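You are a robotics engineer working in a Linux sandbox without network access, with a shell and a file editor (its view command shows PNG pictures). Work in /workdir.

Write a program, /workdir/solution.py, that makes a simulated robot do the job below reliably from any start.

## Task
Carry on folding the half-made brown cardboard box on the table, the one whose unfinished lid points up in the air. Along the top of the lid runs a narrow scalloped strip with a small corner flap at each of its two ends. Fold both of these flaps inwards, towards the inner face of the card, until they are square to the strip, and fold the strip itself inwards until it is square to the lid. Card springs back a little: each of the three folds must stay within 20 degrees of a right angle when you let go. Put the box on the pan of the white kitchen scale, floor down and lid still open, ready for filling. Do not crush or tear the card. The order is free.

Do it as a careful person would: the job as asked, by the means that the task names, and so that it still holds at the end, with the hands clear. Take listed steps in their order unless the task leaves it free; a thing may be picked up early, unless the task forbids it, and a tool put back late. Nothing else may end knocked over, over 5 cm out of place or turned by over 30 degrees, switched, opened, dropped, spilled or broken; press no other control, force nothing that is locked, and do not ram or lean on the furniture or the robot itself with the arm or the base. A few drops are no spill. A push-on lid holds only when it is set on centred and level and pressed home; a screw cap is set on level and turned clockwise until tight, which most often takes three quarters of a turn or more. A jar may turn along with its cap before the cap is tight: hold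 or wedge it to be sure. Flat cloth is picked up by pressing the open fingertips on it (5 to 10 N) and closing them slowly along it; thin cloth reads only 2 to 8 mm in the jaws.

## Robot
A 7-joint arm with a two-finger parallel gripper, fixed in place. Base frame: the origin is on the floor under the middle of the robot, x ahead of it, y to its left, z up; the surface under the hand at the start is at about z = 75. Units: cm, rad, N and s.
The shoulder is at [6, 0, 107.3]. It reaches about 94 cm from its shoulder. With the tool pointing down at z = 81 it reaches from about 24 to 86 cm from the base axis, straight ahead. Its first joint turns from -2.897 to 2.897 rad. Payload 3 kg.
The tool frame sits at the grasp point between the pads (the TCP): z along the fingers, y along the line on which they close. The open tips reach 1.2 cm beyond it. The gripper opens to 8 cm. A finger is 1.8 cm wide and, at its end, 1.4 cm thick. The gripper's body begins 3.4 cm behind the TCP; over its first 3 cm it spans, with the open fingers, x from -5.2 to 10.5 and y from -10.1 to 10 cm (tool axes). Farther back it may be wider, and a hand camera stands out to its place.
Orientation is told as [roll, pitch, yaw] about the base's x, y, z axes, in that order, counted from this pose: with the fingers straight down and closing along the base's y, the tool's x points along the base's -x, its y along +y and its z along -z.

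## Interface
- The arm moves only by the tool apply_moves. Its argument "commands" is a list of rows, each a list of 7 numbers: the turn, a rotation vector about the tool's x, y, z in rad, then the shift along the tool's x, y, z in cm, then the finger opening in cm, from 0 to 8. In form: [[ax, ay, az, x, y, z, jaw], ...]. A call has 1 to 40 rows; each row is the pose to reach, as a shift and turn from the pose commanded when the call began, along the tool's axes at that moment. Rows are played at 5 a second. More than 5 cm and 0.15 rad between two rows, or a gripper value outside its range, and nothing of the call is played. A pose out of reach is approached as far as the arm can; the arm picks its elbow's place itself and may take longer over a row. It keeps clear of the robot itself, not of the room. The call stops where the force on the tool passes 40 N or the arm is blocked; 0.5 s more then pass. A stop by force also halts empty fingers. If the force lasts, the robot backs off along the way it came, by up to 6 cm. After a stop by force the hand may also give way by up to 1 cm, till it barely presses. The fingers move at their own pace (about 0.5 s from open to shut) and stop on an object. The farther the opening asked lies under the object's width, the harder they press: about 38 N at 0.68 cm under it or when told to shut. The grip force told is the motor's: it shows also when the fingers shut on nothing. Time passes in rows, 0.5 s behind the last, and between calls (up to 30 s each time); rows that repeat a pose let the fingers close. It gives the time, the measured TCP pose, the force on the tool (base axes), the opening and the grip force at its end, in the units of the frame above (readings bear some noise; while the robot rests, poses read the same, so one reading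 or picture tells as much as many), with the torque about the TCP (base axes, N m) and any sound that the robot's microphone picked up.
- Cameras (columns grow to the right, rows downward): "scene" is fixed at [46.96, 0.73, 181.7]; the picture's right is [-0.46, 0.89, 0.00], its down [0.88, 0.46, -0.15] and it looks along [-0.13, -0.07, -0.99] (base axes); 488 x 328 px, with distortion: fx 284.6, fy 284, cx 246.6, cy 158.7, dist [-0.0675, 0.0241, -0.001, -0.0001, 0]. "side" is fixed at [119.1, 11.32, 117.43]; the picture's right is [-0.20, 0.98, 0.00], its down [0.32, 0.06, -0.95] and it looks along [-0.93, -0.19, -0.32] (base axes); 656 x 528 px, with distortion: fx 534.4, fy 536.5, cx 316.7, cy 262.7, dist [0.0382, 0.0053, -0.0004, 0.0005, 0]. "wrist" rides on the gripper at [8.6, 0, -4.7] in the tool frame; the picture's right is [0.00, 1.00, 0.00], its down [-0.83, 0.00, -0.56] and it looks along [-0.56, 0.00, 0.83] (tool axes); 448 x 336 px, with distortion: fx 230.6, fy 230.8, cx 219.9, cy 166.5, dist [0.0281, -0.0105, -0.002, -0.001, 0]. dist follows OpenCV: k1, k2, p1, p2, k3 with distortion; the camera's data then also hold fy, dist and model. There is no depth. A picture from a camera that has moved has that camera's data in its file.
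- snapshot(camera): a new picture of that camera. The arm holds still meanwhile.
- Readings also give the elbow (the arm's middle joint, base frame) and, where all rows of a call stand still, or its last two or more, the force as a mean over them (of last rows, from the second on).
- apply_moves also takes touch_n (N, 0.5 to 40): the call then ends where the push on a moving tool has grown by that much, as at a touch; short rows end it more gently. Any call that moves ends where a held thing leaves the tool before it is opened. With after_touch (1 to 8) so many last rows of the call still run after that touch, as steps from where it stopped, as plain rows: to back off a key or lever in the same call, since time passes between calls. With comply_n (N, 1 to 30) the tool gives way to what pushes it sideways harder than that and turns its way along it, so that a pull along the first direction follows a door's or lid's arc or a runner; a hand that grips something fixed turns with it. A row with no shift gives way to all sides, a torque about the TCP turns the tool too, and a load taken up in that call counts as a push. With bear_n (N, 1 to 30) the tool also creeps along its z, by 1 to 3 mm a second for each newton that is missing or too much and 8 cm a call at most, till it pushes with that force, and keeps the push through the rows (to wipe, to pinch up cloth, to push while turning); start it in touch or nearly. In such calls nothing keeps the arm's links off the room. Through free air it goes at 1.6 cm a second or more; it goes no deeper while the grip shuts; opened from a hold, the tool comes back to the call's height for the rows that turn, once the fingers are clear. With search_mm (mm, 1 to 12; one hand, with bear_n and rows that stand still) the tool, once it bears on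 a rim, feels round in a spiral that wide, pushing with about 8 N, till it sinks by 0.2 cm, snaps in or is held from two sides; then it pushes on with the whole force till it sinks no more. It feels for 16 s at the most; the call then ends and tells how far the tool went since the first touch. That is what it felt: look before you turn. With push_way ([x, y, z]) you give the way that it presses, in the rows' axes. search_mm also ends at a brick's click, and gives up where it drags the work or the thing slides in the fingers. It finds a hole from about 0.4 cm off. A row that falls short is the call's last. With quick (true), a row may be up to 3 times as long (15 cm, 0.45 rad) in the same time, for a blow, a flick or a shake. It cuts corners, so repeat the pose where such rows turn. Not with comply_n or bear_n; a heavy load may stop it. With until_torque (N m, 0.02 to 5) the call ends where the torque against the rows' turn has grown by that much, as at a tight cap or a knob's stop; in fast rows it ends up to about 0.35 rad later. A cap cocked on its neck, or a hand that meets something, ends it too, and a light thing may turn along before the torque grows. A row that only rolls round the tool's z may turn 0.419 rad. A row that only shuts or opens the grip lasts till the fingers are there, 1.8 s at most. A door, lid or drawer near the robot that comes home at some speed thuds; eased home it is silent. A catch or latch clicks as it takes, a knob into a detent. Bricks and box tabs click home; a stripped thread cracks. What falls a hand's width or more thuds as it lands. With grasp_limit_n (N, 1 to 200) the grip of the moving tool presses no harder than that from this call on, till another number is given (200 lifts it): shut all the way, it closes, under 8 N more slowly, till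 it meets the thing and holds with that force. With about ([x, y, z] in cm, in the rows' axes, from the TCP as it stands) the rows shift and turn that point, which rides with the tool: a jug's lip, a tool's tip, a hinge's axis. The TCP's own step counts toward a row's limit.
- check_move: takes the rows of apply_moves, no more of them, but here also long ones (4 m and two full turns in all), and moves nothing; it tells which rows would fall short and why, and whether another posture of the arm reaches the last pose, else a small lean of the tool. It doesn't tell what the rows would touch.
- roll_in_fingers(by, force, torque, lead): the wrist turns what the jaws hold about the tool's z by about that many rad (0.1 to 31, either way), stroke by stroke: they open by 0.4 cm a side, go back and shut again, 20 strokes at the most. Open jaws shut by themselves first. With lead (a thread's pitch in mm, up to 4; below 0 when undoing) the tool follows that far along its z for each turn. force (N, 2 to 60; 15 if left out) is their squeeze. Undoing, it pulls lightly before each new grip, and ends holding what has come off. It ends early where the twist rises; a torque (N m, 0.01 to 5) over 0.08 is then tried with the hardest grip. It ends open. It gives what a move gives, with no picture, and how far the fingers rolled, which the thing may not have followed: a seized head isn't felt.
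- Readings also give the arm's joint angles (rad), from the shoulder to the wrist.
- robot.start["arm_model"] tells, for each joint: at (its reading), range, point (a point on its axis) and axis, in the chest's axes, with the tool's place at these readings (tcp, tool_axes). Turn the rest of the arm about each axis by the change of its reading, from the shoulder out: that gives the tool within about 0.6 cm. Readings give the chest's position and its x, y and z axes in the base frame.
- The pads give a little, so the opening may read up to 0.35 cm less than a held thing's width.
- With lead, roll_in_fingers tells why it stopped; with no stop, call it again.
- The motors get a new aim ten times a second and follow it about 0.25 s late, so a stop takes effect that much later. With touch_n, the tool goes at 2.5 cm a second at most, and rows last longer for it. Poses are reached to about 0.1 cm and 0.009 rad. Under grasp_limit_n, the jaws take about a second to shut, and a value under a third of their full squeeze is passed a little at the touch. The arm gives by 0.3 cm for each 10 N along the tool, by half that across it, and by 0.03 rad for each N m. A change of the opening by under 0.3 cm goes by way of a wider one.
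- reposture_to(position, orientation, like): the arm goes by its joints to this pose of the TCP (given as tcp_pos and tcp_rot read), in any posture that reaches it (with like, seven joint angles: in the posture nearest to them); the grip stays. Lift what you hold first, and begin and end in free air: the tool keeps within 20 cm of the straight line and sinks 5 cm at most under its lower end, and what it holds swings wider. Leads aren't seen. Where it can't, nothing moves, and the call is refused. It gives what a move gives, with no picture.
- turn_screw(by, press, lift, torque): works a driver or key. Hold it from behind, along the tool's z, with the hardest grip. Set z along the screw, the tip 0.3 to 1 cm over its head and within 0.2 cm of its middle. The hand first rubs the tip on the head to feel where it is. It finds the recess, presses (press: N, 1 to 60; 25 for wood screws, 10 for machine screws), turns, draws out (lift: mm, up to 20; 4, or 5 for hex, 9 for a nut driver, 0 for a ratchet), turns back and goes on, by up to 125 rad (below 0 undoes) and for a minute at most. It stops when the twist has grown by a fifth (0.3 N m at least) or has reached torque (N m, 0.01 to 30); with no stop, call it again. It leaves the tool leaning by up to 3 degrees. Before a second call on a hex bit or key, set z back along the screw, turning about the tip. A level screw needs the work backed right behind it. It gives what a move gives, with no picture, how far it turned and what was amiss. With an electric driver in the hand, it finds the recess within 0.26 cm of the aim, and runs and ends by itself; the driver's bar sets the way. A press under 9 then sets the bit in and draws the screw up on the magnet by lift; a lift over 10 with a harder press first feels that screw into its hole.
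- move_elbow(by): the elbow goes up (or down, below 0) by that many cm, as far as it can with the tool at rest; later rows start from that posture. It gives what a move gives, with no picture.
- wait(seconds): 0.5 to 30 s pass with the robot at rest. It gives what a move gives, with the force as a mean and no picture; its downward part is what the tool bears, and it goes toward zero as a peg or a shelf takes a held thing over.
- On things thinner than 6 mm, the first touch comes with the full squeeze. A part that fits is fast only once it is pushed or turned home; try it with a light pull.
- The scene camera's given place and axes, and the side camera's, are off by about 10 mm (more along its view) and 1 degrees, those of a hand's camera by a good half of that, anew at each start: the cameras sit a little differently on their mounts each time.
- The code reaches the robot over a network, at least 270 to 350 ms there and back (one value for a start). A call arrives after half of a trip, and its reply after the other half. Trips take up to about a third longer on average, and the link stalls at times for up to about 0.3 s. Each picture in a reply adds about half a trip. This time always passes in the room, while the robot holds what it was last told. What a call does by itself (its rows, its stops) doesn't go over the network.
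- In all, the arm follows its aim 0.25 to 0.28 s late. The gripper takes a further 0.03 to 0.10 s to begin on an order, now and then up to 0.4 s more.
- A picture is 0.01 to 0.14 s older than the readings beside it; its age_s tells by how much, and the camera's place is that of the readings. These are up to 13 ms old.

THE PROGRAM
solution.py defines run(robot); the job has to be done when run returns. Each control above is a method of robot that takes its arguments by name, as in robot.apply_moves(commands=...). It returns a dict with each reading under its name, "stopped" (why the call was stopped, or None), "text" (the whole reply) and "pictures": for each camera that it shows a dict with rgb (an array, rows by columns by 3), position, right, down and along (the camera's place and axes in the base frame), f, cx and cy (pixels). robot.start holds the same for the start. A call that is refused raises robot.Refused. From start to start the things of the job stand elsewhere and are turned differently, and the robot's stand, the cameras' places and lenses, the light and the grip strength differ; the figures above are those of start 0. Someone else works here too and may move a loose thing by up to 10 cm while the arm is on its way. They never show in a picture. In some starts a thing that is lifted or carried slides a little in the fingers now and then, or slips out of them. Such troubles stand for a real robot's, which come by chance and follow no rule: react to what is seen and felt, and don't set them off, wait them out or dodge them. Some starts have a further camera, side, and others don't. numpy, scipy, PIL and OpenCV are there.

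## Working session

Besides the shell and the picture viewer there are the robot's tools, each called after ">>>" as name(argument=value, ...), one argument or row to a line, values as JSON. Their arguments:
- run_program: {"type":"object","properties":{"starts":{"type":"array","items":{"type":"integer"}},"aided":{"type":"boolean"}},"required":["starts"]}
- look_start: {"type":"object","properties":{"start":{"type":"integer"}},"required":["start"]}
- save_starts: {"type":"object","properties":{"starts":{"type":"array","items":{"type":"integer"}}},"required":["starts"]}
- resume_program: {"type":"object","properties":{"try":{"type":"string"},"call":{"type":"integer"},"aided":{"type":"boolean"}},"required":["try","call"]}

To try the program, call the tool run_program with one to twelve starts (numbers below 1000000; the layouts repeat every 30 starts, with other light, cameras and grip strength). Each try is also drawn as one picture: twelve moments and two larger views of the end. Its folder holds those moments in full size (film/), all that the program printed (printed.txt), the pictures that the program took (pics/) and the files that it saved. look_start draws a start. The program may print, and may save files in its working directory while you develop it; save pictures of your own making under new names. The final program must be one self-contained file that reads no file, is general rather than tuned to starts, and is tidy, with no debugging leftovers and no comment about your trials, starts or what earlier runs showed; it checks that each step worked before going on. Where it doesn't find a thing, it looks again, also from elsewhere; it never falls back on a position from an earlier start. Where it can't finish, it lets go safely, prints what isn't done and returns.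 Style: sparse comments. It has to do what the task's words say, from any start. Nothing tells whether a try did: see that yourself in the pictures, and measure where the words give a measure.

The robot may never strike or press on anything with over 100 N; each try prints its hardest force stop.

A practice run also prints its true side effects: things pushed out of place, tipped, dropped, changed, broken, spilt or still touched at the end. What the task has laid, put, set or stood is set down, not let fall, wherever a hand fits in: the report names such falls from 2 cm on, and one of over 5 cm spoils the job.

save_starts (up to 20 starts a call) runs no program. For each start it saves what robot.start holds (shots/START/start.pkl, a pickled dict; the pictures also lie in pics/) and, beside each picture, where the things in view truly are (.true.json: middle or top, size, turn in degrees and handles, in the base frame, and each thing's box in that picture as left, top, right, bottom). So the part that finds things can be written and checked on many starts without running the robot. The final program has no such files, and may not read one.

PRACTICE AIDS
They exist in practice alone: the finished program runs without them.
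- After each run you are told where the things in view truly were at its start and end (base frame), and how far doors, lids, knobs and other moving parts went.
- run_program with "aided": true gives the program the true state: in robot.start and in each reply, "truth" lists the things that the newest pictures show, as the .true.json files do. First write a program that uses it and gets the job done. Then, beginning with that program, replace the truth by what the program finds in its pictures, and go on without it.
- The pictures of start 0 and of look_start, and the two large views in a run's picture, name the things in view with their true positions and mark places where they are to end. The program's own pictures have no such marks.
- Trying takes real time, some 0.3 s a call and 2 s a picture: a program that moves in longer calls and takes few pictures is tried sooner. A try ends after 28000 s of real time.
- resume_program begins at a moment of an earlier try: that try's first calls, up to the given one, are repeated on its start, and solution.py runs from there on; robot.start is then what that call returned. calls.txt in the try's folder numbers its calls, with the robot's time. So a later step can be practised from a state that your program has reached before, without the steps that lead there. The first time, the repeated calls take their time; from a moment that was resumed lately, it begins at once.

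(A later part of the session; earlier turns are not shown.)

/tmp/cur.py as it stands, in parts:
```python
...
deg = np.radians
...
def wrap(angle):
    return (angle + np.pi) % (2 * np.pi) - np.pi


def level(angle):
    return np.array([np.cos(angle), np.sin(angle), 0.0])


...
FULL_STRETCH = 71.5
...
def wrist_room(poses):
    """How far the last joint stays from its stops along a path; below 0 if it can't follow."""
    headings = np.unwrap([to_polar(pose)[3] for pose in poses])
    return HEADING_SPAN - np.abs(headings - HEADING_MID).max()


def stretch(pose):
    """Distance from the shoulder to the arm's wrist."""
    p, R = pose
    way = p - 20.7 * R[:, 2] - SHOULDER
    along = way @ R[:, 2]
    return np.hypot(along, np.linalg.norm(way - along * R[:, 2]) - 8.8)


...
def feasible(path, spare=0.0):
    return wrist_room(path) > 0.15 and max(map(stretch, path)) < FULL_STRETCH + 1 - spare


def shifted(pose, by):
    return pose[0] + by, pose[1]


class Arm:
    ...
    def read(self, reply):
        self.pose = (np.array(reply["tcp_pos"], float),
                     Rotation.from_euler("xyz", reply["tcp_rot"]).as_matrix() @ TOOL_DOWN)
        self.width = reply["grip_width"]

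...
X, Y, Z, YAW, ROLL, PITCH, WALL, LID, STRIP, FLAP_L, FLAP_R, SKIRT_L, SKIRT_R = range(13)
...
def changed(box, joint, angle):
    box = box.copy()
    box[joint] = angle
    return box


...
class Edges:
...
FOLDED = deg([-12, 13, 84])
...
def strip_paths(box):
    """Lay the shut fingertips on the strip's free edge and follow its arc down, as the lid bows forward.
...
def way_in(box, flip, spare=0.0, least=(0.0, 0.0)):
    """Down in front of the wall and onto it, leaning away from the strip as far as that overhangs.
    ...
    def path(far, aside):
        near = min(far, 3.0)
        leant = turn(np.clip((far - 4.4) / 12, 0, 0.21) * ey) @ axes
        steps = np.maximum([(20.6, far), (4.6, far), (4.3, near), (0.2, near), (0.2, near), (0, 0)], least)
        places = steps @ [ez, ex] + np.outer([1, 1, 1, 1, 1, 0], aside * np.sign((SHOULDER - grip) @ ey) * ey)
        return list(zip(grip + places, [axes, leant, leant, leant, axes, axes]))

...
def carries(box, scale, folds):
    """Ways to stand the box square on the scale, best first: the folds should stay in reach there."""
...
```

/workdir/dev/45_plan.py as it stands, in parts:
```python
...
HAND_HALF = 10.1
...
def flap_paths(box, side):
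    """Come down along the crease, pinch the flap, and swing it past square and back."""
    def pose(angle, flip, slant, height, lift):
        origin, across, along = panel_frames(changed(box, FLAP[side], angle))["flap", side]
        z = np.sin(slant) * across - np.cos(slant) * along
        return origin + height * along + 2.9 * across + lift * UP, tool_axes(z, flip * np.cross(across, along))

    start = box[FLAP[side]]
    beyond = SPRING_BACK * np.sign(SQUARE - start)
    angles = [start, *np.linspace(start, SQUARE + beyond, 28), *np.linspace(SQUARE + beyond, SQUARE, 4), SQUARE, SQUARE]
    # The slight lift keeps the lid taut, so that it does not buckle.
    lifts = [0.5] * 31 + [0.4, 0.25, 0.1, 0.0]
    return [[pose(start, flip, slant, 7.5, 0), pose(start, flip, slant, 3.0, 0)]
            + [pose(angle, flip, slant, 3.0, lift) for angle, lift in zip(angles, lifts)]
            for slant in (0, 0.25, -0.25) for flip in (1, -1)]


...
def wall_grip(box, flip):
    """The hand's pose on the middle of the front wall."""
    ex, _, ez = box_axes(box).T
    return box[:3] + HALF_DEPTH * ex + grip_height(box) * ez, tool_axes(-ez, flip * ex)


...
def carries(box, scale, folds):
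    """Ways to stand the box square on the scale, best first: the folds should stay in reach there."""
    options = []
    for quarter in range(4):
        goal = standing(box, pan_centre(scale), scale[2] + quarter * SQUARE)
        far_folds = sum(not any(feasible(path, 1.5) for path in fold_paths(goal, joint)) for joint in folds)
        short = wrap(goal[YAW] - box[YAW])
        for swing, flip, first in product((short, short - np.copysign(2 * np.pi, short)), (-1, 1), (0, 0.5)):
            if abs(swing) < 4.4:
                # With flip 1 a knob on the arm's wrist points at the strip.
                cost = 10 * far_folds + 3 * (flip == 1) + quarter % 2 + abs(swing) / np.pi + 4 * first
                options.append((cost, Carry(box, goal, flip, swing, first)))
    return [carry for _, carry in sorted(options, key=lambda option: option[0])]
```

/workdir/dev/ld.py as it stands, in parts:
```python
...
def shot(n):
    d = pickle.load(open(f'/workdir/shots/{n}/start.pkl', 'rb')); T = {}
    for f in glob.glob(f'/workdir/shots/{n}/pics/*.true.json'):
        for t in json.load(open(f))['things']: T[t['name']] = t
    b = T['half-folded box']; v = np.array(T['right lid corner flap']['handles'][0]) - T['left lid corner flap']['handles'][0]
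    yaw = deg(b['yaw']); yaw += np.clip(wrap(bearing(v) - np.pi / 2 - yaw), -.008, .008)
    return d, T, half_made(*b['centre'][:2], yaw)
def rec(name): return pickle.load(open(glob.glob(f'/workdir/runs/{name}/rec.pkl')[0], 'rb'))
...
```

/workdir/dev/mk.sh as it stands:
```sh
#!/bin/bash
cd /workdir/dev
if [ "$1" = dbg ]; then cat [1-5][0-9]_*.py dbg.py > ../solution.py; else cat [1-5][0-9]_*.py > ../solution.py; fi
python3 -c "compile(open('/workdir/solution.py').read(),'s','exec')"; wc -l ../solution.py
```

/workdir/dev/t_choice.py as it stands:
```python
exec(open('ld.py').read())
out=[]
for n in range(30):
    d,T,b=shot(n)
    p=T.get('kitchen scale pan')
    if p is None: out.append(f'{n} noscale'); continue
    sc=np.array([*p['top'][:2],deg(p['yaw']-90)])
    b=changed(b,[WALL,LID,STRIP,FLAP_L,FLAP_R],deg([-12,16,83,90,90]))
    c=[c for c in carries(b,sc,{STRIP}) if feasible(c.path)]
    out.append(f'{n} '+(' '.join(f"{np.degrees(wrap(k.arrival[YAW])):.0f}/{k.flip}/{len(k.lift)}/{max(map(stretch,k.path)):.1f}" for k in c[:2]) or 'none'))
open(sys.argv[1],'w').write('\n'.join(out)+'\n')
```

```bash
cd /workdir/dev; cat > t_c2.py <<'E'
exec(open('ld.py').read())
for n in range(30):
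    d,T,b=shot(n)
    p=T.get('kitchen scale pan')
    sc=np.array([*p['top'][:2],deg(p['yaw']-90)])
    b=changed(b,[WALL,LID,STRIP,FLAP_L,FLAP_R],deg([-12,16,83,90,90]))
    c=[c for c in carries(b,sc,{STRIP}) if feasible(c.path)]
    print(n,' | '.join(f"{np.degrees(wrap(k.arrival[YAW])):.0f}/{k.flip} sw {np.degrees(wrap(k.arrival[YAW]-b[YAW])):.0f} in {max(map(stretch,k.entry)):.1f} grip {stretch(k.path[-6]):.1f} out {max(map(stretch,k.path[-6:])):.1f}" for k in c[:2]))
E
python3 t_c2.py
```

```text
0 0/-1 sw 50 in 39.9 grip 57.7 out 67.6 | -180/-1 sw -130 in 39.9 grip 45.9 out 45.9
1 -135/-1 sw -44 in 38.0 grip 54.4 out 54.4 | 45/-1 sw 136 in 38.0 grip 66.2 out 71.9
2 90/-1 sw 14 in 49.9 grip 63.1 out 66.8 | -90/-1 sw -166 in 49.9 grip 60.5 out 61.6
3 -135/-1 sw 18 in 33.9 grip 47.6 out 47.6 | 45/-1 sw -162 in 33.9 grip 59.4 out 69.3
4 45/-1 sw -51 in 50.4 grip 65.3 out 70.2 | 135/-1 sw 39 in 50.4 grip 61.4 out 65.6
5 45/-1 sw -94 in 34.6 grip 63.8 out 69.7 | 135/-1 sw -4 in 34.6 grip 59.5 out 63.3
6 -90/-1 sw -109 in 70.4 grip 62.7 out 62.7 | -180/-1 sw 161 in 70.4 grip 67.2 out 67.9
7 45/-1 sw 40 in 43.4 grip 65.5 out 71.2 | -135/-1 sw -140 in 43.4 grip 53.7 out 53.7
8 90/-1 sw 0 in 63.5 grip 64.8 out 70.5 | -90/-1 sw -180 in 63.5 grip 52.9 out 52.9
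9 -135/-1 sw -19 in 27.9 grip 51.7 out 51.7 | 45/-1 sw 161 in 27.9 grip 63.4 out 69.2
10 45/-1 sw -16 in 41.3 grip 53.6 out 63.1 | 135/-1 sw 74 in 41.3 grip 50.2 out 55.1
11 45/-1 sw -82 in 46.0 grip 60.1 out 70.0 | 135/-1 sw 8 in 46.0 grip 55.3 out 58.9
12 45/-1 sw -65 in 52.5 grip 52.9 out 62.4 | 135/-1 sw 25 in 52.5 grip 49.6 out 54.6
13 45/-1 sw 28 in 49.5 grip 52.8 out 62.3 | -45/-1 sw -62 in 49.5 grip 45.4 out 46.4
14 45/-1 sw -83 in 36.1 grip 61.6 out 70.7 | 135/-1 sw 7 in 36.1 grip 57.4 out 61.3
15 -135/-1 sw 173 in 59.0 grip 55.9 out 55.9 | 135/-1 sw 83 in 59.0 grip 63.5 out 67.5
16 -135/-1 sw -58 in 27.5 grip 59.5 out 59.5 | -45/-1 sw 32 in 27.5 grip 64.0 out 64.8
17 45/-1 sw 21 in 58.3 grip 53.7 out 63.5 | -135/-1 sw -159 in 58.3 grip 41.9 out 41.9
18 45/-1 sw 8 in 59.8 grip 63.5 out 69.4 | -135/-1 sw -172 in 59.8 grip 51.8 out 51.8
19 0/-1 sw -10 in 48.0 grip 59.6 out 69.5 | -180/-1 sw 170 in 48.0 grip 47.8 out 47.8
20 -135/-1 sw -165 in 61.3 grip 60.3 out 60.3 | -45/-1 sw -75 in 61.3 grip 64.5 out 65.1
21 -135/-1 sw -59 in 34.7 grip 46.2 out 46.2 | 45/-1 sw 121 in 34.7 grip 57.8 out 67.6
22 45/-1 sw -62 in 44.5 grip 53.6 out 63.4 | 135/-1 sw 28 in 44.5 grip 49.6 out 54.1
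23 -135/-1 sw -71 in 54.5 grip 49.9 out 49.9 | 45/-1 sw 109 in 54.5 grip 61.7 out 69.5
24 -45/-1 sw -21 in 44.7 grip 59.9 out 60.4 | 135/-1 sw 159 in 44.7 grip 63.6 out 67.9
25 -45/-1 sw 55 in 33.1 grip 65.1 out 65.4 | 135/-1 sw -125 in 33.1 grip 68.9 out 68.9
26 45/-1 sw -82 in 53.4 grip 66.2 out 71.5 | 135/-1 sw 8 in 53.4 grip 61.8 out 65.5
27 -135/1 sw 69 in 31.0 grip 38.9 out 38.9 | 45/1 sw -111 in 31.0 grip 50.4 out 60.0
28 45/-1 sw 7 in 55.1 grip 57.0 out 66.8 | -135/-1 sw -173 in 55.1 grip 45.4 out 45.4
29 -135/-1 sw -161 in 50.4 grip 58.4 out 58.4 | -45/-1 sw -71 in 50.4 grip 63.4 out 64.6
```

```bash
cd /workdir/dev; python3 - <<'E'
s=open('45_plan.py').read()
old="""                # With flip 1 a knob on the arm's wrist points at the strip.
                cost = 10 * far_folds + 3 * (flip == 1) + quarter % 2 + abs(swing) / np.pi + 4 * first
"""
new="""                cramped = stretch(shifted(wall_grip(goal, flip), HAND_HALF * level(goal[YAW]))) > FULL_STRETCH
                # With flip 1 a knob on the arm's wrist points at the strip.
                cost = 10 * far_folds + 5 * cramped + 3 * (flip == 1) + quarter % 2 + abs(swing) / np.pi + 4 * first
"""
assert old in s
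open('45_plan.py','w').write(s.replace(old,new))
E
python3 t_choice.py /tmp/after.txt; diff <(cut -d' ' -f1,2 /tmp/before.txt) <(cut -d' ' -f1,2 /tmp/after.txt); awk 'length>120' [1-5][0-9]_*.py
```

```text
7c7
< 6 none
---
> 6 -90/-1/23/70.4
15c15
< 14 45/-1/8/71.4
---
> 14 45/-1/8/70.7
```

```bash
cd /workdir/dev; ./mk.sh dbg; cat ../summ.py; sed -n 1,40p 30_box.py
```

```text
1279 ../solution.py
import json,glob,pickle,numpy as np
for s in range(30):
    d=pickle.load(open(f'shots/{s}/start.pkl','rb'))
    T={}
    for f in glob.glob(f'shots/{s}/pics/*.true.json'):
        for t in json.load(open(f))['things']: T[t['name']]=t
    b=T.get('half-folded box',{});sc=T.get('kitchen scale',{});p=T.get('kitchen scale pan',{})
    g=lambda n:T.get(n,{}).get('now')
    print(s,len(d['pictures']),'tcp',d['tcp_pos'],d['tcp_rot'],'box',b.get('centre'),b.get('size'),b.get('yaw'),'scale',sc.get('centre'),sc.get('size'),sc.get('yaw'),'pan',p.get('top'),p.get('size'),'ang',g('lid panel'),g('front lid skirt'),g('left lid corner flap'),g('right lid corner flap'), d['chest position'], d['arm_model']['point'][0])
names=set()
for f in glob.glob('shots/*/pics/*.true.json'):
    for t in json.load(open(f))['things']: names.add(t['name'])
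print(sorted(names))
# ---------------------------------------------------------------- the box

X, Y, Z, YAW, ROLL, PITCH, WALL, LID, STRIP, FLAP_L, FLAP_R, SKIRT_L, SKIRT_R = range(13)
FLAP = {-1: FLAP_L, 1: FLAP_R}
SKIRT = {-1: SKIRT_L, 1: SKIRT_R}
HALF_DEPTH, HALF_WIDTH, HEIGHT = 6.0, 8.0, 7.0
BACK_HALF, LID_HALF, STRIP_HALF = 7.85, 8.35, 8.2
LID_LENGTH, STRIP_WIDTH = 12.3, 4.2


def half_made(x, y, yaw):
    return np.array([x, y, TABLE, yaw, 0, 0, *deg([-10.5, 0, 30, 10, 10, 0, 0])])


def box_axes(box):
    return turn([box[ROLL], box[PITCH], 0]) @ turn(box[YAW] * UP)


def panel_frames(box):
    """For each panel an origin on its crease, the way across the crease and the way along it."""
    ex, ey, ez = box_axes(box).T
    frames = {"floor": (box[:3], ex, ey),
              "front": (box[:3] + HALF_DEPTH * ex, ez, ey)}
    origin, lean = box[:3] - HALF_DEPTH * ex, 0.0
    for name, joint, length in (("back", WALL, HEIGHT), ("lid", LID, LID_LENGTH), ("strip", STRIP, 0)):
        lean += box[joint]
        across = np.sin(lean) * ex + np.cos(lean) * ez
        frames[name] = origin, across, ey
        origin = origin + length * across
    for side in (-1, 1):
        frames["side", side] = box[:3] + side * HALF_WIDTH * ey, ez, ex
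        for name, parent, half, angle in (("tab", "back", BACK_HALF, deg(93)),
                                          ("skirt", "lid", LID_HALF, box[SKIRT[side]]),
                                          ("flap", "strip", STRIP_HALF, box[FLAP[side]])):
            origin, along, _ = frames[parent]
            across = np.cos(angle) * side * ey + np.sin(angle) * np.cross(ey, along)
            frames[name, side] = origin + side * half * ey, across, along
    return frames
```

>>> run_program(
  starts=[126,216,246],
  aided=true,
)

```text
start 126: the program ran to its end; ended at 301 s after 126 calls; force stops 0; side effects: none; picture: runs/098_start126/film.png
truly, at the start (base frame, cm): right lid corner flap middle [42.5, 60.6, 95.9], turned to 10.0 degrees (shut 90.0, open 0.0); left lid corner flap middle [49.1, 41.0, 95.9], turned to 10.0 degrees (shut 90.0, open 0.0); front lid skirt middle [45.5, 50.7, 96.0], turned to 30.0 degrees (shut 90.0, open 0.0); half-folded box middle [53.8, 53.5, 75.0], turned 19.0 degrees; kitchen scale pan top [25.0, 74.7, 76.8], turned 0.0 degrees; lid left locking tongue middle [48.5, 40.5, 92.2], turned to -0.0 degrees (shut 11.0, open 0.0); left lid skirt middle [49.3, 40.9, 87.5], turned to -0.0 degrees (shut 90.0, open 0.0); lid panel middle [45.8, 50.8, 88.0], turned to -0.0 degrees (shut 90.0, open 0.0); lid right locking tongue middle [41.7, 60.6, 92.2], turned to -0.0 degrees (shut 11.0, open 0.0); right lid skirt middle [42.6, 60.8, 87.5], turned to -0.0 degrees (shut 90.0, open 0.0); back left corner flap middle [52.5, 44.9, 78.8], turned to 93.0 degrees (shut 90.0, open 0.0); back wall middle [47.5, 51.4, 78.5], turned to 79.5 degrees (shut 90.0, open 0.0); left wall middle [56.4, 45.9, 78.3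], turned to 90.0 degrees (shut 90.0, open 0.0); front left locking tongue middle [59.5, 47.6, 79.6], turned to 25.0 degrees (shut 25.0, open 0.0); front left corner flap middle [59.2, 47.1, 78.5], turned to 90.0 degrees (shut 90.0, open 0.0); back right locking tongue middle [47.9, 60.0, 79.4], turned to -0.0 degrees (shut 25.0, open 0.0)
truly, at the end (base frame, cm): right lid corner flap middle [26.7, 66.7, 93.4], turned to 90.2 degrees (shut 90.0, open 0.0); left lid corner flap middle [26.5, 83.2, 93.4], turned to 89.2 degrees (shut 90.0, open 0.0); front lid skirt middle [26.4, 74.9, 95.6], turned to 81.6 degrees (shut 90.0, open 0.0); half-folded box middle [24.9, 74.9, 76.8], turned -179.0 degrees; kitchen scale pan top [25.0, 74.7, 76.8], turned 0.0 degrees; lid right locking tongue middle [29.1, 64.3, 94.0], turned to 0.0 degrees (shut 11.0, open 0.0); right lid skirt middle [30.2, 64.5, 89.3], turned to 0.2 degrees (shut 90.0, open 0.0); lid panel middle [30.0, 75.0, 89.8], turned to 17.4 degrees (shut 90.0, open 0.0); lid left locking tongue middle [28.8, 85.6, 94.0], turned to 0.0 degrees (shut 11.0, open 0.0); front right locking tongue middle [21.5, 67.4, 81.4], turned to 25.0 degrees (shut 25.0, open 0.0); left lid skirt middle [30.0, 85.5, 89.3], turned to 0.2 degrees (shut 90.0, open 0.0); front right corner flap middle [22.0, 67.0, 80.3], turned to 90.0 degrees (shut 90.0, open 0.0); back right locking tongue middle [28.5, 67.0, 81.2], turned to -0.0 degrees (shut 25.0, open 0.0); right wall middle [25.0, 66.9, 80.1], turned to 90.0 degrees (shut 90.0, open 0.0); front wall middle [18.9, 74.8, 80.3], turned to 90.0 degrees (shut 90.0, open 0.0); back right corner flap middle [28.6, 67.3, 80.4], turned to 93.0 degrees (shut 90.0, open 0.0)
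truly, parts that move: right lid corner flap turns from 90 (shut) to 0 (open) degrees: 10 at the start, 10 to 90.4 on the way, 90.2 at the end; left lid corner flap turns from 90 (shut) to 0 (open) degrees: 10 at the start, 9.9 to 90.1 on the way, 89.2 at the end; front lid skirt turns from 90 (shut) to 0 (open) degrees: 30 at the start, 16.3 to 91.2 on the way, 81.6 at the end; lid left locking tongue turns from 11 (shut) to 0 (open) degrees: -0 at the start, -0 to -0 on the way, 0 at the end; left lid skirt turns from 90 (shut) to 0 (open) degrees: -0 at the start, -0.1 to 0.2 on the way, 0.2 at the end; lid panel turns from 90 (shut) to 0 (open) degrees: -0 at the start, -0 to 25 on the way, 17.4 at the end; lid right locking tongue turns from 11 (shut) to 0 (open) degrees: -0 at the start, -0 to -0 on the way, 0 at the end; right lid skirt turns from 90 (shut) to 0 (open) degrees: -0 at the start, -0 to 0.2 on the way, 0.2 at the end
S 6 -10 -1 29 10 10 err 0.1 1  m 0.84
S 21 -5 4 30 11 12 err 0.1 2  m 0.87
S 39 -9 5 19 10 89 err 0.1 1  m 0.84
S 57 -8 5 16 89 90 err 0.2 3  m 0.86
  scale 63 0.1
  down 74 81.3 flip -1 None
Looking again, as a move fell short.
S 83 -7 8 36 88 89 err 0.2 2  m 0.87
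S 97 -12 17 84 88 89 err 0.2 2  m 0.86
  scale 103 0.1
  hover 114 True (13, [78.0, 80.8]) 0.08 30.9
  down 117 81.24 flip -1 None
S 126 -4 17 81 89 89 err 0.1 1  m 0.85
Done: the three folds are square and the box stands on the scale.

start 216: the program ran to its end; ended at 875 s after 267 calls; force stops 0; side effects: none; picture: runs/098_start216/film.png
truly, at the start (base frame, cm): right lid corner flap middle [42.5, 60.6, 95.9], turned to 10.0 degrees (shut 90.0, open 0.0); left lid corner flap middle [49.1, 41.0, 95.9], turned to 10.0 degrees (shut 90.0, open 0.0); front lid skirt middle [45.5, 50.7, 96.0], turned to 30.0 degrees (shut 90.0, open 0.0); half-folded box middle [53.8, 53.5, 75.0], turned 19.0 degrees; kitchen scale pan top [25.0, 74.7, 76.8], turned 0.0 degrees; lid left locking tongue middle [48.5, 40.5, 92.2], turned to -0.0 degrees (shut 11.0, open 0.0); lid right locking tongue middle [41.7, 60.6, 92.2], turned to -0.0 degrees (shut 11.0, open 0.0); lid panel middle [45.8, 50.8, 88.0], turned to -0.0 degrees (shut 90.0, open 0.0); left lid skirt middle [49.3, 40.9, 87.5], turned to -0.0 degrees (shut 90.0, open 0.0); right lid skirt middle [42.6, 60.8, 87.5], turned to -0.0 degrees (shut 90.0, open 0.0); back wall middle [47.5, 51.4, 78.5], turned to 79.5 degrees (shut 90.0, open 0.0); kitchen scale tare button middle [30.5, 64.3, 76.9], slid to -0.0 (shut 0.0, open 0.2)
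truly, at the end (base frame, cm): right lid corner flap middle [33.4, 71.6, 85.9], turned to 93.2 degrees (shut 90.0, open 0.0); left lid corner flap middle [17.0, 71.9, 85.9], turned to 89.0 degrees (shut 90.0, open 0.0); front lid skirt middle [25.3, 71.8, 88.1], turned to 23.6 degrees (shut 90.0, open 0.0); half-folded box middle [25.3, 76.2, 76.8], turned -91.0 degrees; lid left locking tongue middle [14.7, 75.8, 87.3], turned to 0.1 degrees (shut 11.0, open 0.0); left lid skirt middle [14.9, 80.2, 85.4], turned to 0.2 degrees (shut 90.0, open 0.0); lid panel middle [25.4, 79.6, 85.6], turned to 91.8 degrees (shut 90.0, open 0.0); front left corner flap middle [17.4, 73.2, 80.3], turned to 89.7 degrees (shut 90.0, open 0.0); left wall middle [17.3, 76.3, 80.1], turned to 89.9 degrees (shut 90.0, open 0.0); front wall middle [25.2, 70.2, 80.3], turned to 90.0 degrees (shut 90.0, open 0.0); lid right locking tongue middle [36.0, 75.5, 87.3], turned to 0.1 degrees (shut 11.0, open 0.0); front right locking tongue middle [32.7, 72.6, 81.4], turned to 25.0 degrees (shut 25.0, open 0.0); right lid skirt middle [35.9, 79.8, 85.4], turned to 0.2 degrees (shut 90.0, open 0.0); front right corner flap middle [33.1, 73.0, 80.3], turned to 91.4 degrees (shut 90.0, open 0.0); kitchen scale middle [25.0, 72.9, 75.9], turned 0.0 degrees; right wall middle [33.3, 76.1, 80.1], turned to 90.6 degrees (shut 90.0, open 0.0)
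truly, parts that move: right lid corner flap turns from 90 (shut) to 0 (open) degrees: 10 at the start, 10 to 93.2 on the way, 93.2 at the end; left lid corner flap turns from 90 (shut) to 0 (open) degrees: 10 at the start, 9.8 to 89.8 on the way, 89 at the end; front lid skirt turns from 90 (shut) to 0 (open) degrees: 30 at the start, 17 to 34.9 on the way, 23.6 at the end; lid left locking tongue turns from 11 (shut) to 0 (open) degrees: -0 at the start, -0 to 0.1 on the way, 0.1 at the end; lid right locking tongue turns from 11 (shut) to 0 (open) degrees: -0 at the start, -0 to 0.1 on the way, 0.1 at the end; lid panel turns from 90 (shut) to 0 (open) degrees: -0 at the start, -0 to 91.8 on the way, 91.8 at the end; left lid skirt turns from 90 (shut) to 0 (open) degrees: -0 at the start, -0 to 0.2 on the way, 0.2 at the end; right lid skirt turns from 90 (shut) to 0 (open) degrees: -0 at the start, -0 to 0.2 on the way, 0.2 at the end
S 6 -9 -1 29 10 10 err 0.1 1  m 0.84
S 21 -5 4 31 10 10 err 0.1 1  m 0.88
S 39 -15 13 19 10 90 err 0.1 1  m 0.89
S 57 -16 15 15 89 91 err 0.2 2  m 0.87
  scale 63 0.1
  hover 74 True (13, [78.2, 81.0]) 0.05 45.5
  down 77 82.71 flip -1 None
S 86 -10 19 25 87 91 err 0.1 2  m 0.79
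S 187 14 36 30 88 91 err 3.9 2  m 0.71
Stopping, as the box can't be made out.
Not done: folding the strip square.
Not done: putting the box on the scale's pan.

start 246: the program ran to its end; ended at 234 s after 100 calls; force stops 0; side effects: none; picture: runs/098_start246/film.png
truly, at the start (base frame, cm): right lid corner flap middle [42.5, 60.6, 95.9], turned to 10.0 degrees (shut 90.0, open 0.0); left lid corner flap middle [49.1, 41.0, 95.9], turned to 10.0 degrees (shut 90.0, open 0.0); front lid skirt middle [45.5, 50.7, 96.0], turned to 30.0 degrees (shut 90.0, open 0.0); half-folded box middle [53.8, 53.5, 75.0], turned 19.0 degrees; kitchen scale pan top [25.0, 74.7, 76.8], turned 0.0 degrees; lid left locking tongue middle [48.5, 40.5, 92.2], turned to -0.0 degrees (shut 11.0, open 0.0); left lid skirt middle [49.3, 40.9, 87.5], turned to -0.0 degrees (shut 90.0, open 0.0); lid panel middle [45.8, 50.8, 88.0], turned to -0.0 degrees (shut 90.0, open 0.0)
truly, at the end (base frame, cm): right lid corner flap middle [33.3, 78.8, 93.8], turned to 92.0 degrees (shut 90.0, open 0.0); left lid corner flap middle [16.9, 78.8, 93.8], turned to 88.9 degrees (shut 90.0, open 0.0); front lid skirt middle [25.2, 79.0, 96.0], turned to 80.0 degrees (shut 90.0, open 0.0); half-folded box middle [25.2, 75.1, 76.8], turned -90.0 degrees; kitchen scale pan top [25.0, 74.7, 76.8], turned 0.0 degrees; lid left locking tongue middle [14.5, 81.3, 94.0], turned to 0.0 degrees (shut 11.0, open 0.0); left lid skirt middle [14.7, 81.9, 89.3], turned to 0.1 degrees (shut 90.0, open 0.0); lid panel middle [25.2, 81.8, 89.8], turned to 18.9 degrees (shut 90.0, open 0.0); lid right locking tongue middle [35.8, 81.3, 94.0], turned to 0.0 degrees (shut 11.0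, open 0.0); front left locking tongue middle [17.7, 71.6, 81.4], turned to 25.0 degrees (shut 25.0, open 0.0); right lid skirt middle [35.7, 81.9, 89.3], turned to 0.1 degrees (shut 90.0, open 0.0); front left corner flap middle [17.4, 72.0, 80.3], turned to 89.9 degrees (shut 90.0, open 0.0); back left locking tongue middle [17.2, 78.6, 81.2], turned to -0.0 degrees (shut 25.0, open 0.0); left wall middle [17.2, 75.1, 80.1], turned to 89.9 degrees (shut 90.0, open 0.0); front wall middle [25.2, 69.1, 80.3], turned to 90.0 degrees (shut 90.0, open 0.0); back left corner flap middle [17.5, 79.2, 80.7], turned to 93.0 degrees (shut 90.0, open 0.0)
truly, parts that move: right lid corner flap turns from 90 (shut) to 0 (open) degrees: 10 at the start, 10 to 92 on the way, 92 at the end; left lid corner flap turns from 90 (shut) to 0 (open) degrees: 10 at the start, 9.9 to 89.9 on the way, 88.9 at the end; front lid skirt turns from 90 (shut) to 0 (open) degrees: 30 at the start, 18 to 86.7 on the way, 80 at the end; lid left locking tongue turns from 11 (shut) to 0 (open) degrees: -0 at the start, -0 to -0 on the way, 0 at the end; left lid skirt turns from 90 (shut) to 0 (open) degrees: -0 at the start, -0 to 0.1 on the way, 0.1 at the end; lid panel turns from 90 (shut) to 0 (open) degrees: -0 at the start, -0 to 24.3 on the way, 18.9 at the end; right lid skirt turns from 90 (shut) to 0 (open) degrees: -0 at the start, -0 to 0.1 on the way, 0.1 at the end; back wall turns from 90 (shut) to 0 (open) degrees: 79.5 at the start, 75.2 to 87.4 on the way, 77.8 at the end
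S 6 -9 -2 29 10 10 err 0.1 1  m 0.78
S 21 -4 3 30 10 11 err 0.1 1  m 0.87
S 39 -11 8 21 11 90 err 0.1 1  m 0.75
S 57 -12 8 19 89 90 err 0.1 2  m 0.88
  scale 63 0.1
  hover 74 True (13, [78.1, 80.9]) 0.06 30.0
  down 77 82.71 flip -1 None
S 86 -6 12 29 87 91 err 0.1 2  m 0.80
S 100 -13 19 80 87 91 err 0.0 1  m 0.85
Done: the three folds are square and the box stands on the scale.
```

View /workdir/runs/098_start216/film.png

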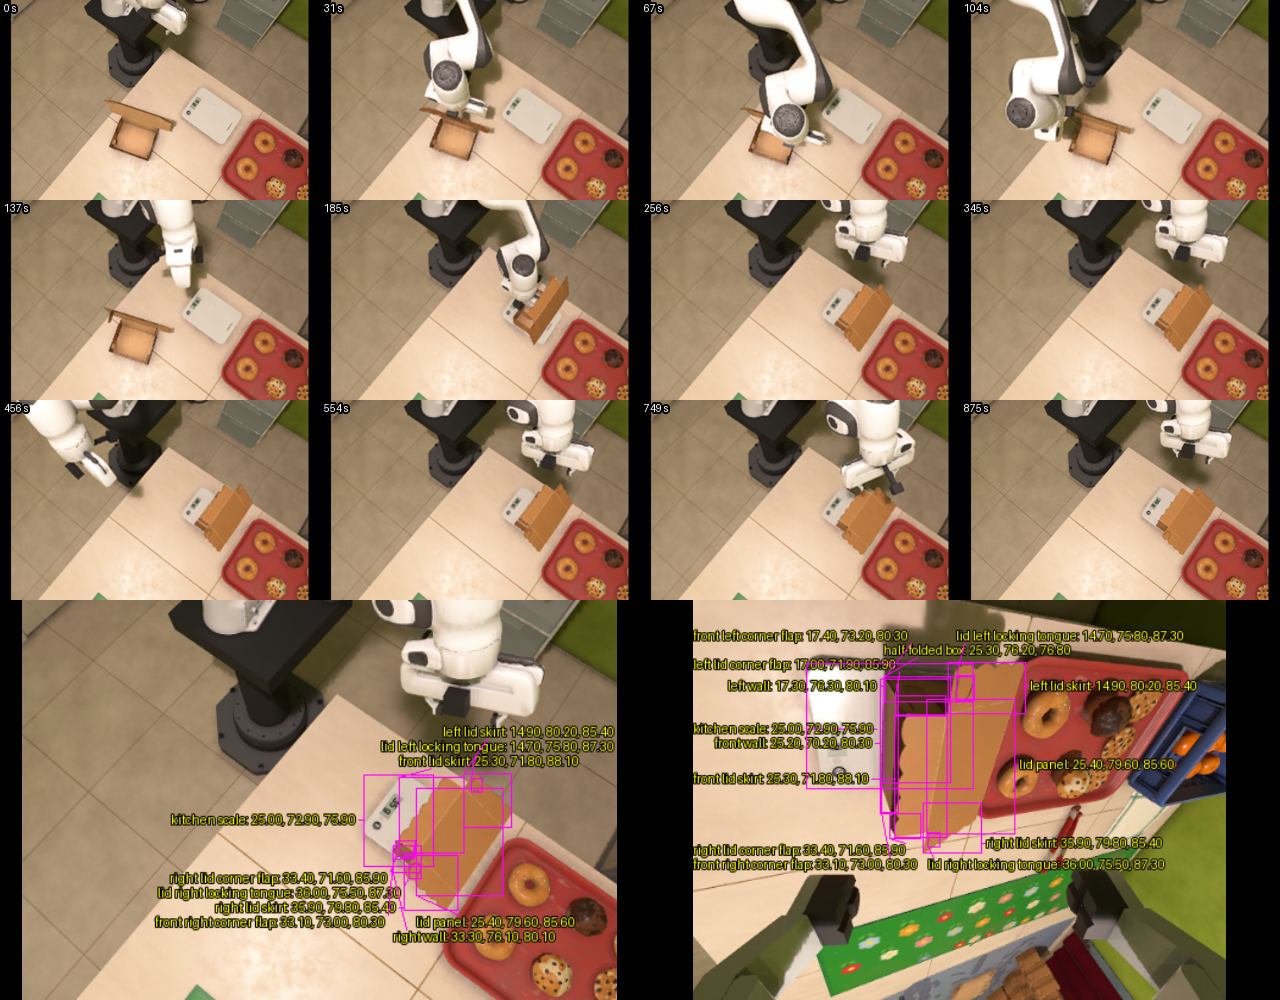

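```bash
cd /workdir/runs/098_start216; sed -n 80,110p calls.txt | cut -c1-220; ls
```

```text
80 199.6 s apply_moves
81 201.5 s reposture_to
82 201.8 s snapshot
83 206.0 s reposture_to
84 206.3 s snapshot
85 209.9 s reposture_to
86 210.3 s snapshot
87 214.9 s reposture_to
88 215.9 s apply_moves
89 216.2 s check_move
90 216.5 s snapshot
91 222.8 s apply_moves
92 224.8 s apply_moves
93 226.1 s apply_moves
94 228.2 s reposture_to
95 229.7 s apply_moves
96 230.1 s snapshot
97 233.7 s reposture_to
98 234.1 s snapshot
99 238.2 s reposture_to
100 238.5 s snapshot
101 256.4 s reposture_to
102 256.7 s snapshot
103 261.0 s reposture_to
104 261.3 s snapshot
105 265.0 s reposture_to
106 265.4 s snapshot
107 278.1 s reposture_to
108 278.5 s snapshot
109 282.2 s reposture_to
110 282.6 s snapshot
calls.txt
film
film.png
pics
printed.txt
rec.pkl
solution.py
```

```bash
cd /workdir/dev; cat > t_6.py <<'E'
exec(open('ld.py').read())
for name in sys.argv[1:]:
    R=rec(name)
    seen=None
    for e in R['log']:
        b=e['est']
        if b is None or (seen is not None and np.allclose(b,seen)): continue
        seen=b
        if e['n']>75: break
        folded = changed(b, [WALL, LID, STRIP], FOLDED)
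        print(name,e['n'],e['tag'],b[:3],np.degrees(b[3]).round(1),np.degrees(b[6:11]).round(), 'strip',[(round(max(map(stretch,p)),1),round(wrist_room(p),2)) for p in strip_paths(b)],'in',[(round(max(map(stretch,way_in(folded,f))),1),round(wrist_room(way_in(folded,f)),2)) for f in (1,-1)])
E
python3 t_6.py 098_start126 098_start216 098_start246
```

```text
098_start126 10 confirm_box<right_lid<work [53.79 53.38 75.  ] 18.9 [-10.  -1.  29.  10.  10.] strip [(np.float64(62.1), np.float64(1.5)), (np.float64(62.1), np.float64(1.03)), (np.float64(58.7), np.float64(1.51)), (np.float64(58.7), np.float64(1.02))] in [(np.float64(70.3), np.float64(0.03)), (np.float64(70.3), np.float64(2.47))]
098_start126 25 confirm_box<fold_flap<<lambda> [53.72 53.37 74.96] 18.9 [-5.  4. 30. 11. 12.] strip [(np.float64(62.3), np.float64(1.53)), (np.float64(62.3), np.float64(1.03)), (np.float64(58.9), np.float64(1.54)), (np.float64(58.9), np.float64(1.02))] in [(np.float64(70.3), np.float64(0.03)), (np.float64(70.3), np.float64(2.47))]
098_start126 35 look_round<survey<f [53.72 53.37 74.96] 18.9 [-5.  4. 30. 11. 90.] strip [(np.float64(62.3), np.float64(1.53)), (np.float64(62.3), np.float64(1.03)), (np.float64(58.9), np.float64(1.54)), (np.float64(58.9), np.float64(1.02))] in [(np.float64(70.3), np.float64(0.03)), (np.float64(70.3), np.float64(2.47))]
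098_start126 43 confirm_box<fold_flap<<lambda> [54.74 54.07 74.88] 19.5 [-9.  5. 19. 10. 89.] strip [(np.float64(63.5), np.float64(1.53)), (np.float64(63.5), np.float64(1.01)), (np.float64(60.2), np.float64(1.54)), (np.float64(60.2), np.float64(1.01))] in [(np.float64(71.2), np.float64(0.05)), (np.float64(71.2), np.float64(2.47))]
098_start126 53 look_round<survey<f [54.74 54.07 74.88] 19.5 [-9.  5. 19. 90. 89.] strip [(np.float64(63.5), np.float64(1.53)), (np.float64(63.5), np.float64(1.01)), (np.float64(60.2), np.float64(1.54)), (np.float64(60.2), np.float64(1.01))] in [(np.float64(71.2), np.float64(0.05)), (np.float64(71.2), np.float64(2.47))]
098_start126 59 look_round<locate_scale<f [54.98 54.11 74.92] 19.7 [-8.  5. 16. 89. 90.] strip [(np.float64(63.6), np.float64(1.54)), (np.float64(63.6), np.float64(1.01)), (np.float64(60.2), np.float64(1.54)), (np.float64(60.2), np.float64(1.0))] in [(np.float64(71.1), np.float64(0.05)), (np.float64(71.1), np.float64(2.46))]
098_start216 10 confirm_box<right_lid<work [53.82 53.38 75.  ] 18.6 [-9. -1. 29. 10. 10.] strip [(np.float64(62.1), np.float64(1.5)), (np.float64(62.1), np.float64(1.03)), (np.float64(58.7), np.float64(1.5)), (np.float64(58.7), np.float64(1.03))] in [(np.float64(70.3), np.float64(0.03)), (np.float64(70.3), np.float64(2.48))]
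098_start216 25 confirm_box<fold_flap<<lambda> [53.76 53.36 74.91] 18.6 [-5.  4. 31. 10. 10.] strip [(np.float64(62.3), np.float64(1.53)), (np.float64(62.3), np.float64(1.03)), (np.float64(59.0), np.float64(1.53)), (np.float64(59.0), np.float64(1.02))] in [(np.float64(70.4), np.float64(0.03)), (np.float64(70.4), np.float64(2.48))]
098_start216 35 look_round<survey<f [53.76 53.36 74.91] 18.6 [-5.  4. 31. 10. 90.] strip [(np.float64(62.3), np.float64(1.53)), (np.float64(62.3), np.float64(1.03)), (np.float64(59.0), np.float64(1.53)), (np.float64(59.0), np.float64(1.02))] in [(np.float64(70.4), np.float64(0.03)), (np.float64(70.4), np.float64(2.48))]
098_start216 43 confirm_box<fold_flap<<lambda> [55.27 54.16 74.86] 19.3 [-15.  13.  19.  10.  90.] strip [(np.float64(63.8), np.float64(1.53)), (np.float64(63.8), np.float64(1.01)), (np.float64(60.5), np.float64(1.54)), (np.float64(60.5), np.float64(1.01))] in [(np.float64(71.4), np.float64(0.05)), (np.float64(71.4), np.float64(2.47))]
098_start216 53 look_round<survey<f [55.27 54.16 74.86] 19.3 [-15.  13.  19.  90.  90.] strip [(np.float64(63.8), np.float64(1.53)), (np.float64(63.8), np.float64(1.01)), (np.float64(60.5), np.float64(1.54)), (np.float64(60.5), np.float64(1.01))] in [(np.float64(71.4), np.float64(0.05)), (np.float64(71.4), np.float64(2.47))]
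098_start216 59 look_round<locate_scale<f [55.11 54.18 74.82] 19.9 [-16.  15.  15.  89.  91.] strip [(np.float64(63.7), np.float64(1.54)), (np.float64(63.7), np.float64(1.0)), (np.float64(60.4), np.float64(1.55)), (np.float64(60.4), np.float64(1.0))] in [(np.float64(71.4), np.float64(0.06)), (np.float64(71.4), np.float64(2.46))]
098_start246 10 confirm_box<right_lid<work [53.84 53.43 75.  ] 18.6 [-9. -2. 29. 10. 10.] strip [(np.float64(62.1), np.float64(1.5)), (np.float64(62.1), np.float64(1.03)), (np.float64(58.8), np.float64(1.5)), (np.float64(58.8), np.float64(1.03))] in [(np.float64(70.3), np.float64(0.03)), (np.float64(70.3), np.float64(2.48))]
098_start246 25 confirm_box<fold_flap<<lambda> [53.81 53.43 74.9 ] 18.6 [-4.  3. 30. 10. 11.] strip [(np.float64(62.3), np.float64(1.53)), (np.float64(62.3), np.float64(1.03)), (np.float64(59.0), np.float64(1.53)), (np.float64(59.0), np.float64(1.03))] in [(np.float64(70.3), np.float64(0.03)), (np.float64(70.3), np.float64(2.48))]
098_start246 35 look_round<survey<f [53.81 53.43 74.9 ] 18.6 [-4.  3. 30. 10. 90.] strip [(np.float64(62.3), np.float64(1.53)), (np.float64(62.3), np.float64(1.03)), (np.float64(59.0), np.float64(1.53)), (np.float64(59.0), np.float64(1.03))] in [(np.float64(70.3), np.float64(0.03)), (np.float64(70.3), np.float64(2.48))]
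098_start246 43 confirm_box<fold_flap<<lambda> [55.55 54.07 74.98] 19.0 [-11.   8.  21.  11.  90.] strip [(np.float64(63.7), np.float64(1.53)), (np.float64(63.7), np.float64(1.01)), (np.float64(60.4), np.float64(1.53)), (np.float64(60.4), np.float64(1.01))] in [(np.float64(70.9), np.float64(0.04)), (np.float64(70.9), np.float64(2.47))]
098_start246 53 look_round<survey<f [55.55 54.07 74.98] 19.0 [-11.   8.  21.  90.  90.] strip [(np.float64(63.7), np.float64(1.53)), (np.float64(63.7), np.float64(1.01)), (np.float64(60.4), np.float64(1.53)), (np.float64(60.4), np.float64(1.01))] in [(np.float64(70.9), np.float64(0.04)), (np.float64(70.9), np.float64(2.47))]
098_start246 59 look_round<locate_scale<f [55.66 54.27 74.87] 19.5 [-12.   8.  19.  89.  90.] strip [(np.float64(64.1), np.float64(1.54)), (np.float64(64.1), np.float64(1.0)), (np.float64(60.8), np.float64(1.54)), (np.float64(60.8), np.float64(1.0))] in [(np.float64(71.7), np.float64(0.05)), (np.float64(71.7), np.float64(2.46))]
```

```bash
cd /workdir/dev; sed -n 40,75p 30_box.py; cat > t_7.py <<'E'
exec(open('ld.py').read())
src=open('45_plan.py').read()
R=rec('098_start126')
b=[e['est'] for e in R['log'] if e['n']==25][0]
for sl in (0,.25,.35,.4,.5,.6):
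    exec(src.replace('for slant in (0, 0.25, -0.25)',f'for slant in ({sl},)'))
    for back in (0,4,8,13):
        ps=flap_paths(changed(b,STRIP,b[STRIP]-deg(back)),1)
        print(sl,back,[([round(float(stretch(p[i])),1) for i in (0,1,10,20,30)],round(float(wrist_room(p)),2)) for p in ps])
E
python3 t_7.py
```

```text
def changed(box, joint, angle):
    box = box.copy()
    box[joint] = angle
    return box


def fallen(box):
    """The box with its back wall and lid lying flat behind it."""
    return changed(box, [WALL, LID], [deg(-88) - (box[Z] - TABLE) / (HEIGHT + LID_LENGTH), 0])


def tipped(box):
    return np.hypot(box[ROLL], box[PITCH]) > deg(4)


def middle(box):
    return np.array([*(box[:2] + panel_frames(box)["strip"][0][:2]) / 2, box[Z]])


def scallops(start, end, count):
    return [(4.0 + 0.45 * (1 - (2 * (t % 1) - 1) ** 2), start + (end - start) * t / count)
            for t in np.linspace(0, count, 6 * count + 1)]


def oblong(start, end, half):
    return [(start, -half), (end, -half), (end, half), (start, half)]


class Panel:
    """A flat piece of card with points along its outline; `plain` sides are no visible edges."""

    def __init__(self, name, outline, spacing, plain=(), weight=1.0):
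        self.name, self.outline, self.weight = name, np.array(outline, float), weight
        points, ways = [], []
        for i, (a, b) in enumerate(zip(self.outline, np.roll(self.outline, -1, 0))):
0 0 [([77.5, 75.0, 75.6, 75.5, 74.8], -0.2), ([77.5, 75.0, 75.6, 75.5, 74.8], 1.23)]
0 4 [([76.0, 73.7, 74.3, 74.3, 73.5], -0.2), ([76.0, 73.7, 74.3, 74.3, 73.5], 1.23)]
0 8 [([74.5, 72.4, 73.0, 73.0, 72.2], -0.19), ([74.5, 72.4, 73.0, 73.0, 72.2], 1.23)]
0 13 [([72.6, 70.7, 71.3, 71.3, 70.5], -0.19), ([72.6, 70.7, 71.3, 71.3, 70.5], 1.23)]
0.25 0 [([73.1, 70.6, 70.1, 70.2, 71.1], -0.14), ([73.1, 70.6, 70.1, 70.2, 71.1], 1.24)]
0.25 4 [([71.6, 69.3, 68.9, 68.9, 69.7], -0.14), ([71.6, 69.3, 68.9, 68.9, 69.7], 1.24)]
0.25 8 [([70.1, 68.0, 67.6, 67.6, 68.4], -0.15), ([70.1, 68.0, 67.6, 67.6, 68.4], 1.24)]
0.25 13 [([68.2, 66.4, 65.9, 65.9, 66.7], -0.15), ([68.2, 66.4, 65.9, 65.9, 66.7], 1.24)]
0.35 0 [([71.3, 68.8, 68.0, 68.0, 69.5], -0.11), ([71.3, 68.8, 68.0, 68.0, 69.5], 1.25)]
0.35 4 [([69.8, 67.5, 66.7, 66.7, 68.2], -0.12), ([69.8, 67.5, 66.7, 66.7, 68.2], 1.25)]
0.35 8 [([68.4, 66.3, 65.5, 65.5, 66.9], -0.13), ([68.4, 66.3, 65.5, 65.5, 66.9], 1.24)]
0.35 13 [([66.5, 64.7, 63.9, 63.9, 65.3], -0.14), ([66.5, 64.7, 63.9, 63.9, 65.3], 1.24)]
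0.4 0 [([70.4, 67.9, 66.9, 67.0, 68.8], -0.1), ([70.4, 67.9, 66.9, 67.0, 68.8], 1.25)]
0.4 4 [([68.9, 66.7, 65.7, 65.7, 67.5], -0.11), ([68.9, 66.7, 65.7, 65.7, 67.5], 1.25)]
0.4 8 [([67.5, 65.4, 64.4, 64.4, 66.2], -0.12), ([67.5, 65.4, 64.4, 64.4, 66.2], 1.25)]
0.4 13 [([65.6, 63.9, 62.9, 62.9, 64.6], -0.13), ([65.6, 63.9, 62.9, 62.9, 64.6], 1.24)]
0.5 0 [([68.6, 66.1, 64.8, 64.9, 67.2], -0.07), ([68.6, 66.1, 64.8, 64.9, 67.2], 1.26)]
0.5 4 [([67.2, 65.0, 63.6, 63.7, 66.0], -0.08), ([67.2, 65.0, 63.6, 63.7, 66.0], 1.25)]
0.5 8 [([65.8, 63.8, 62.4, 62.4, 64.7], -0.1), ([65.8, 63.8, 62.4, 62.4, 64.7], 1.25)]
0.5 13 [([64.0, 62.3, 61.0, 60.9, 63.2], -0.12), ([64.0, 62.3, 61.0, 60.9, 63.2], 1.24)]
0.6 0 [([66.8, 64.4, 62.8, 62.9, 65.8], -0.04), ([66.8, 64.4, 62.8, 62.9, 65.8], 1.26)]
0.6 4 [([65.5, 63.3, 61.7, 61.7, 64.5], -0.06), ([65.5, 63.3, 61.7, 61.7, 64.5], 1.26)]
0.6 8 [([64.1, 62.2, 60.6, 60.6, 63.3], -0.08), ([64.1, 62.2, 60.6, 60.6, 63.3], 1.25)]
0.6 13 [([62.4, 60.8, 59.2, 59.2, 61.8], -0.1), ([62.4, 60.8, 59.2, 59.2, 61.8], 1.25)]
```

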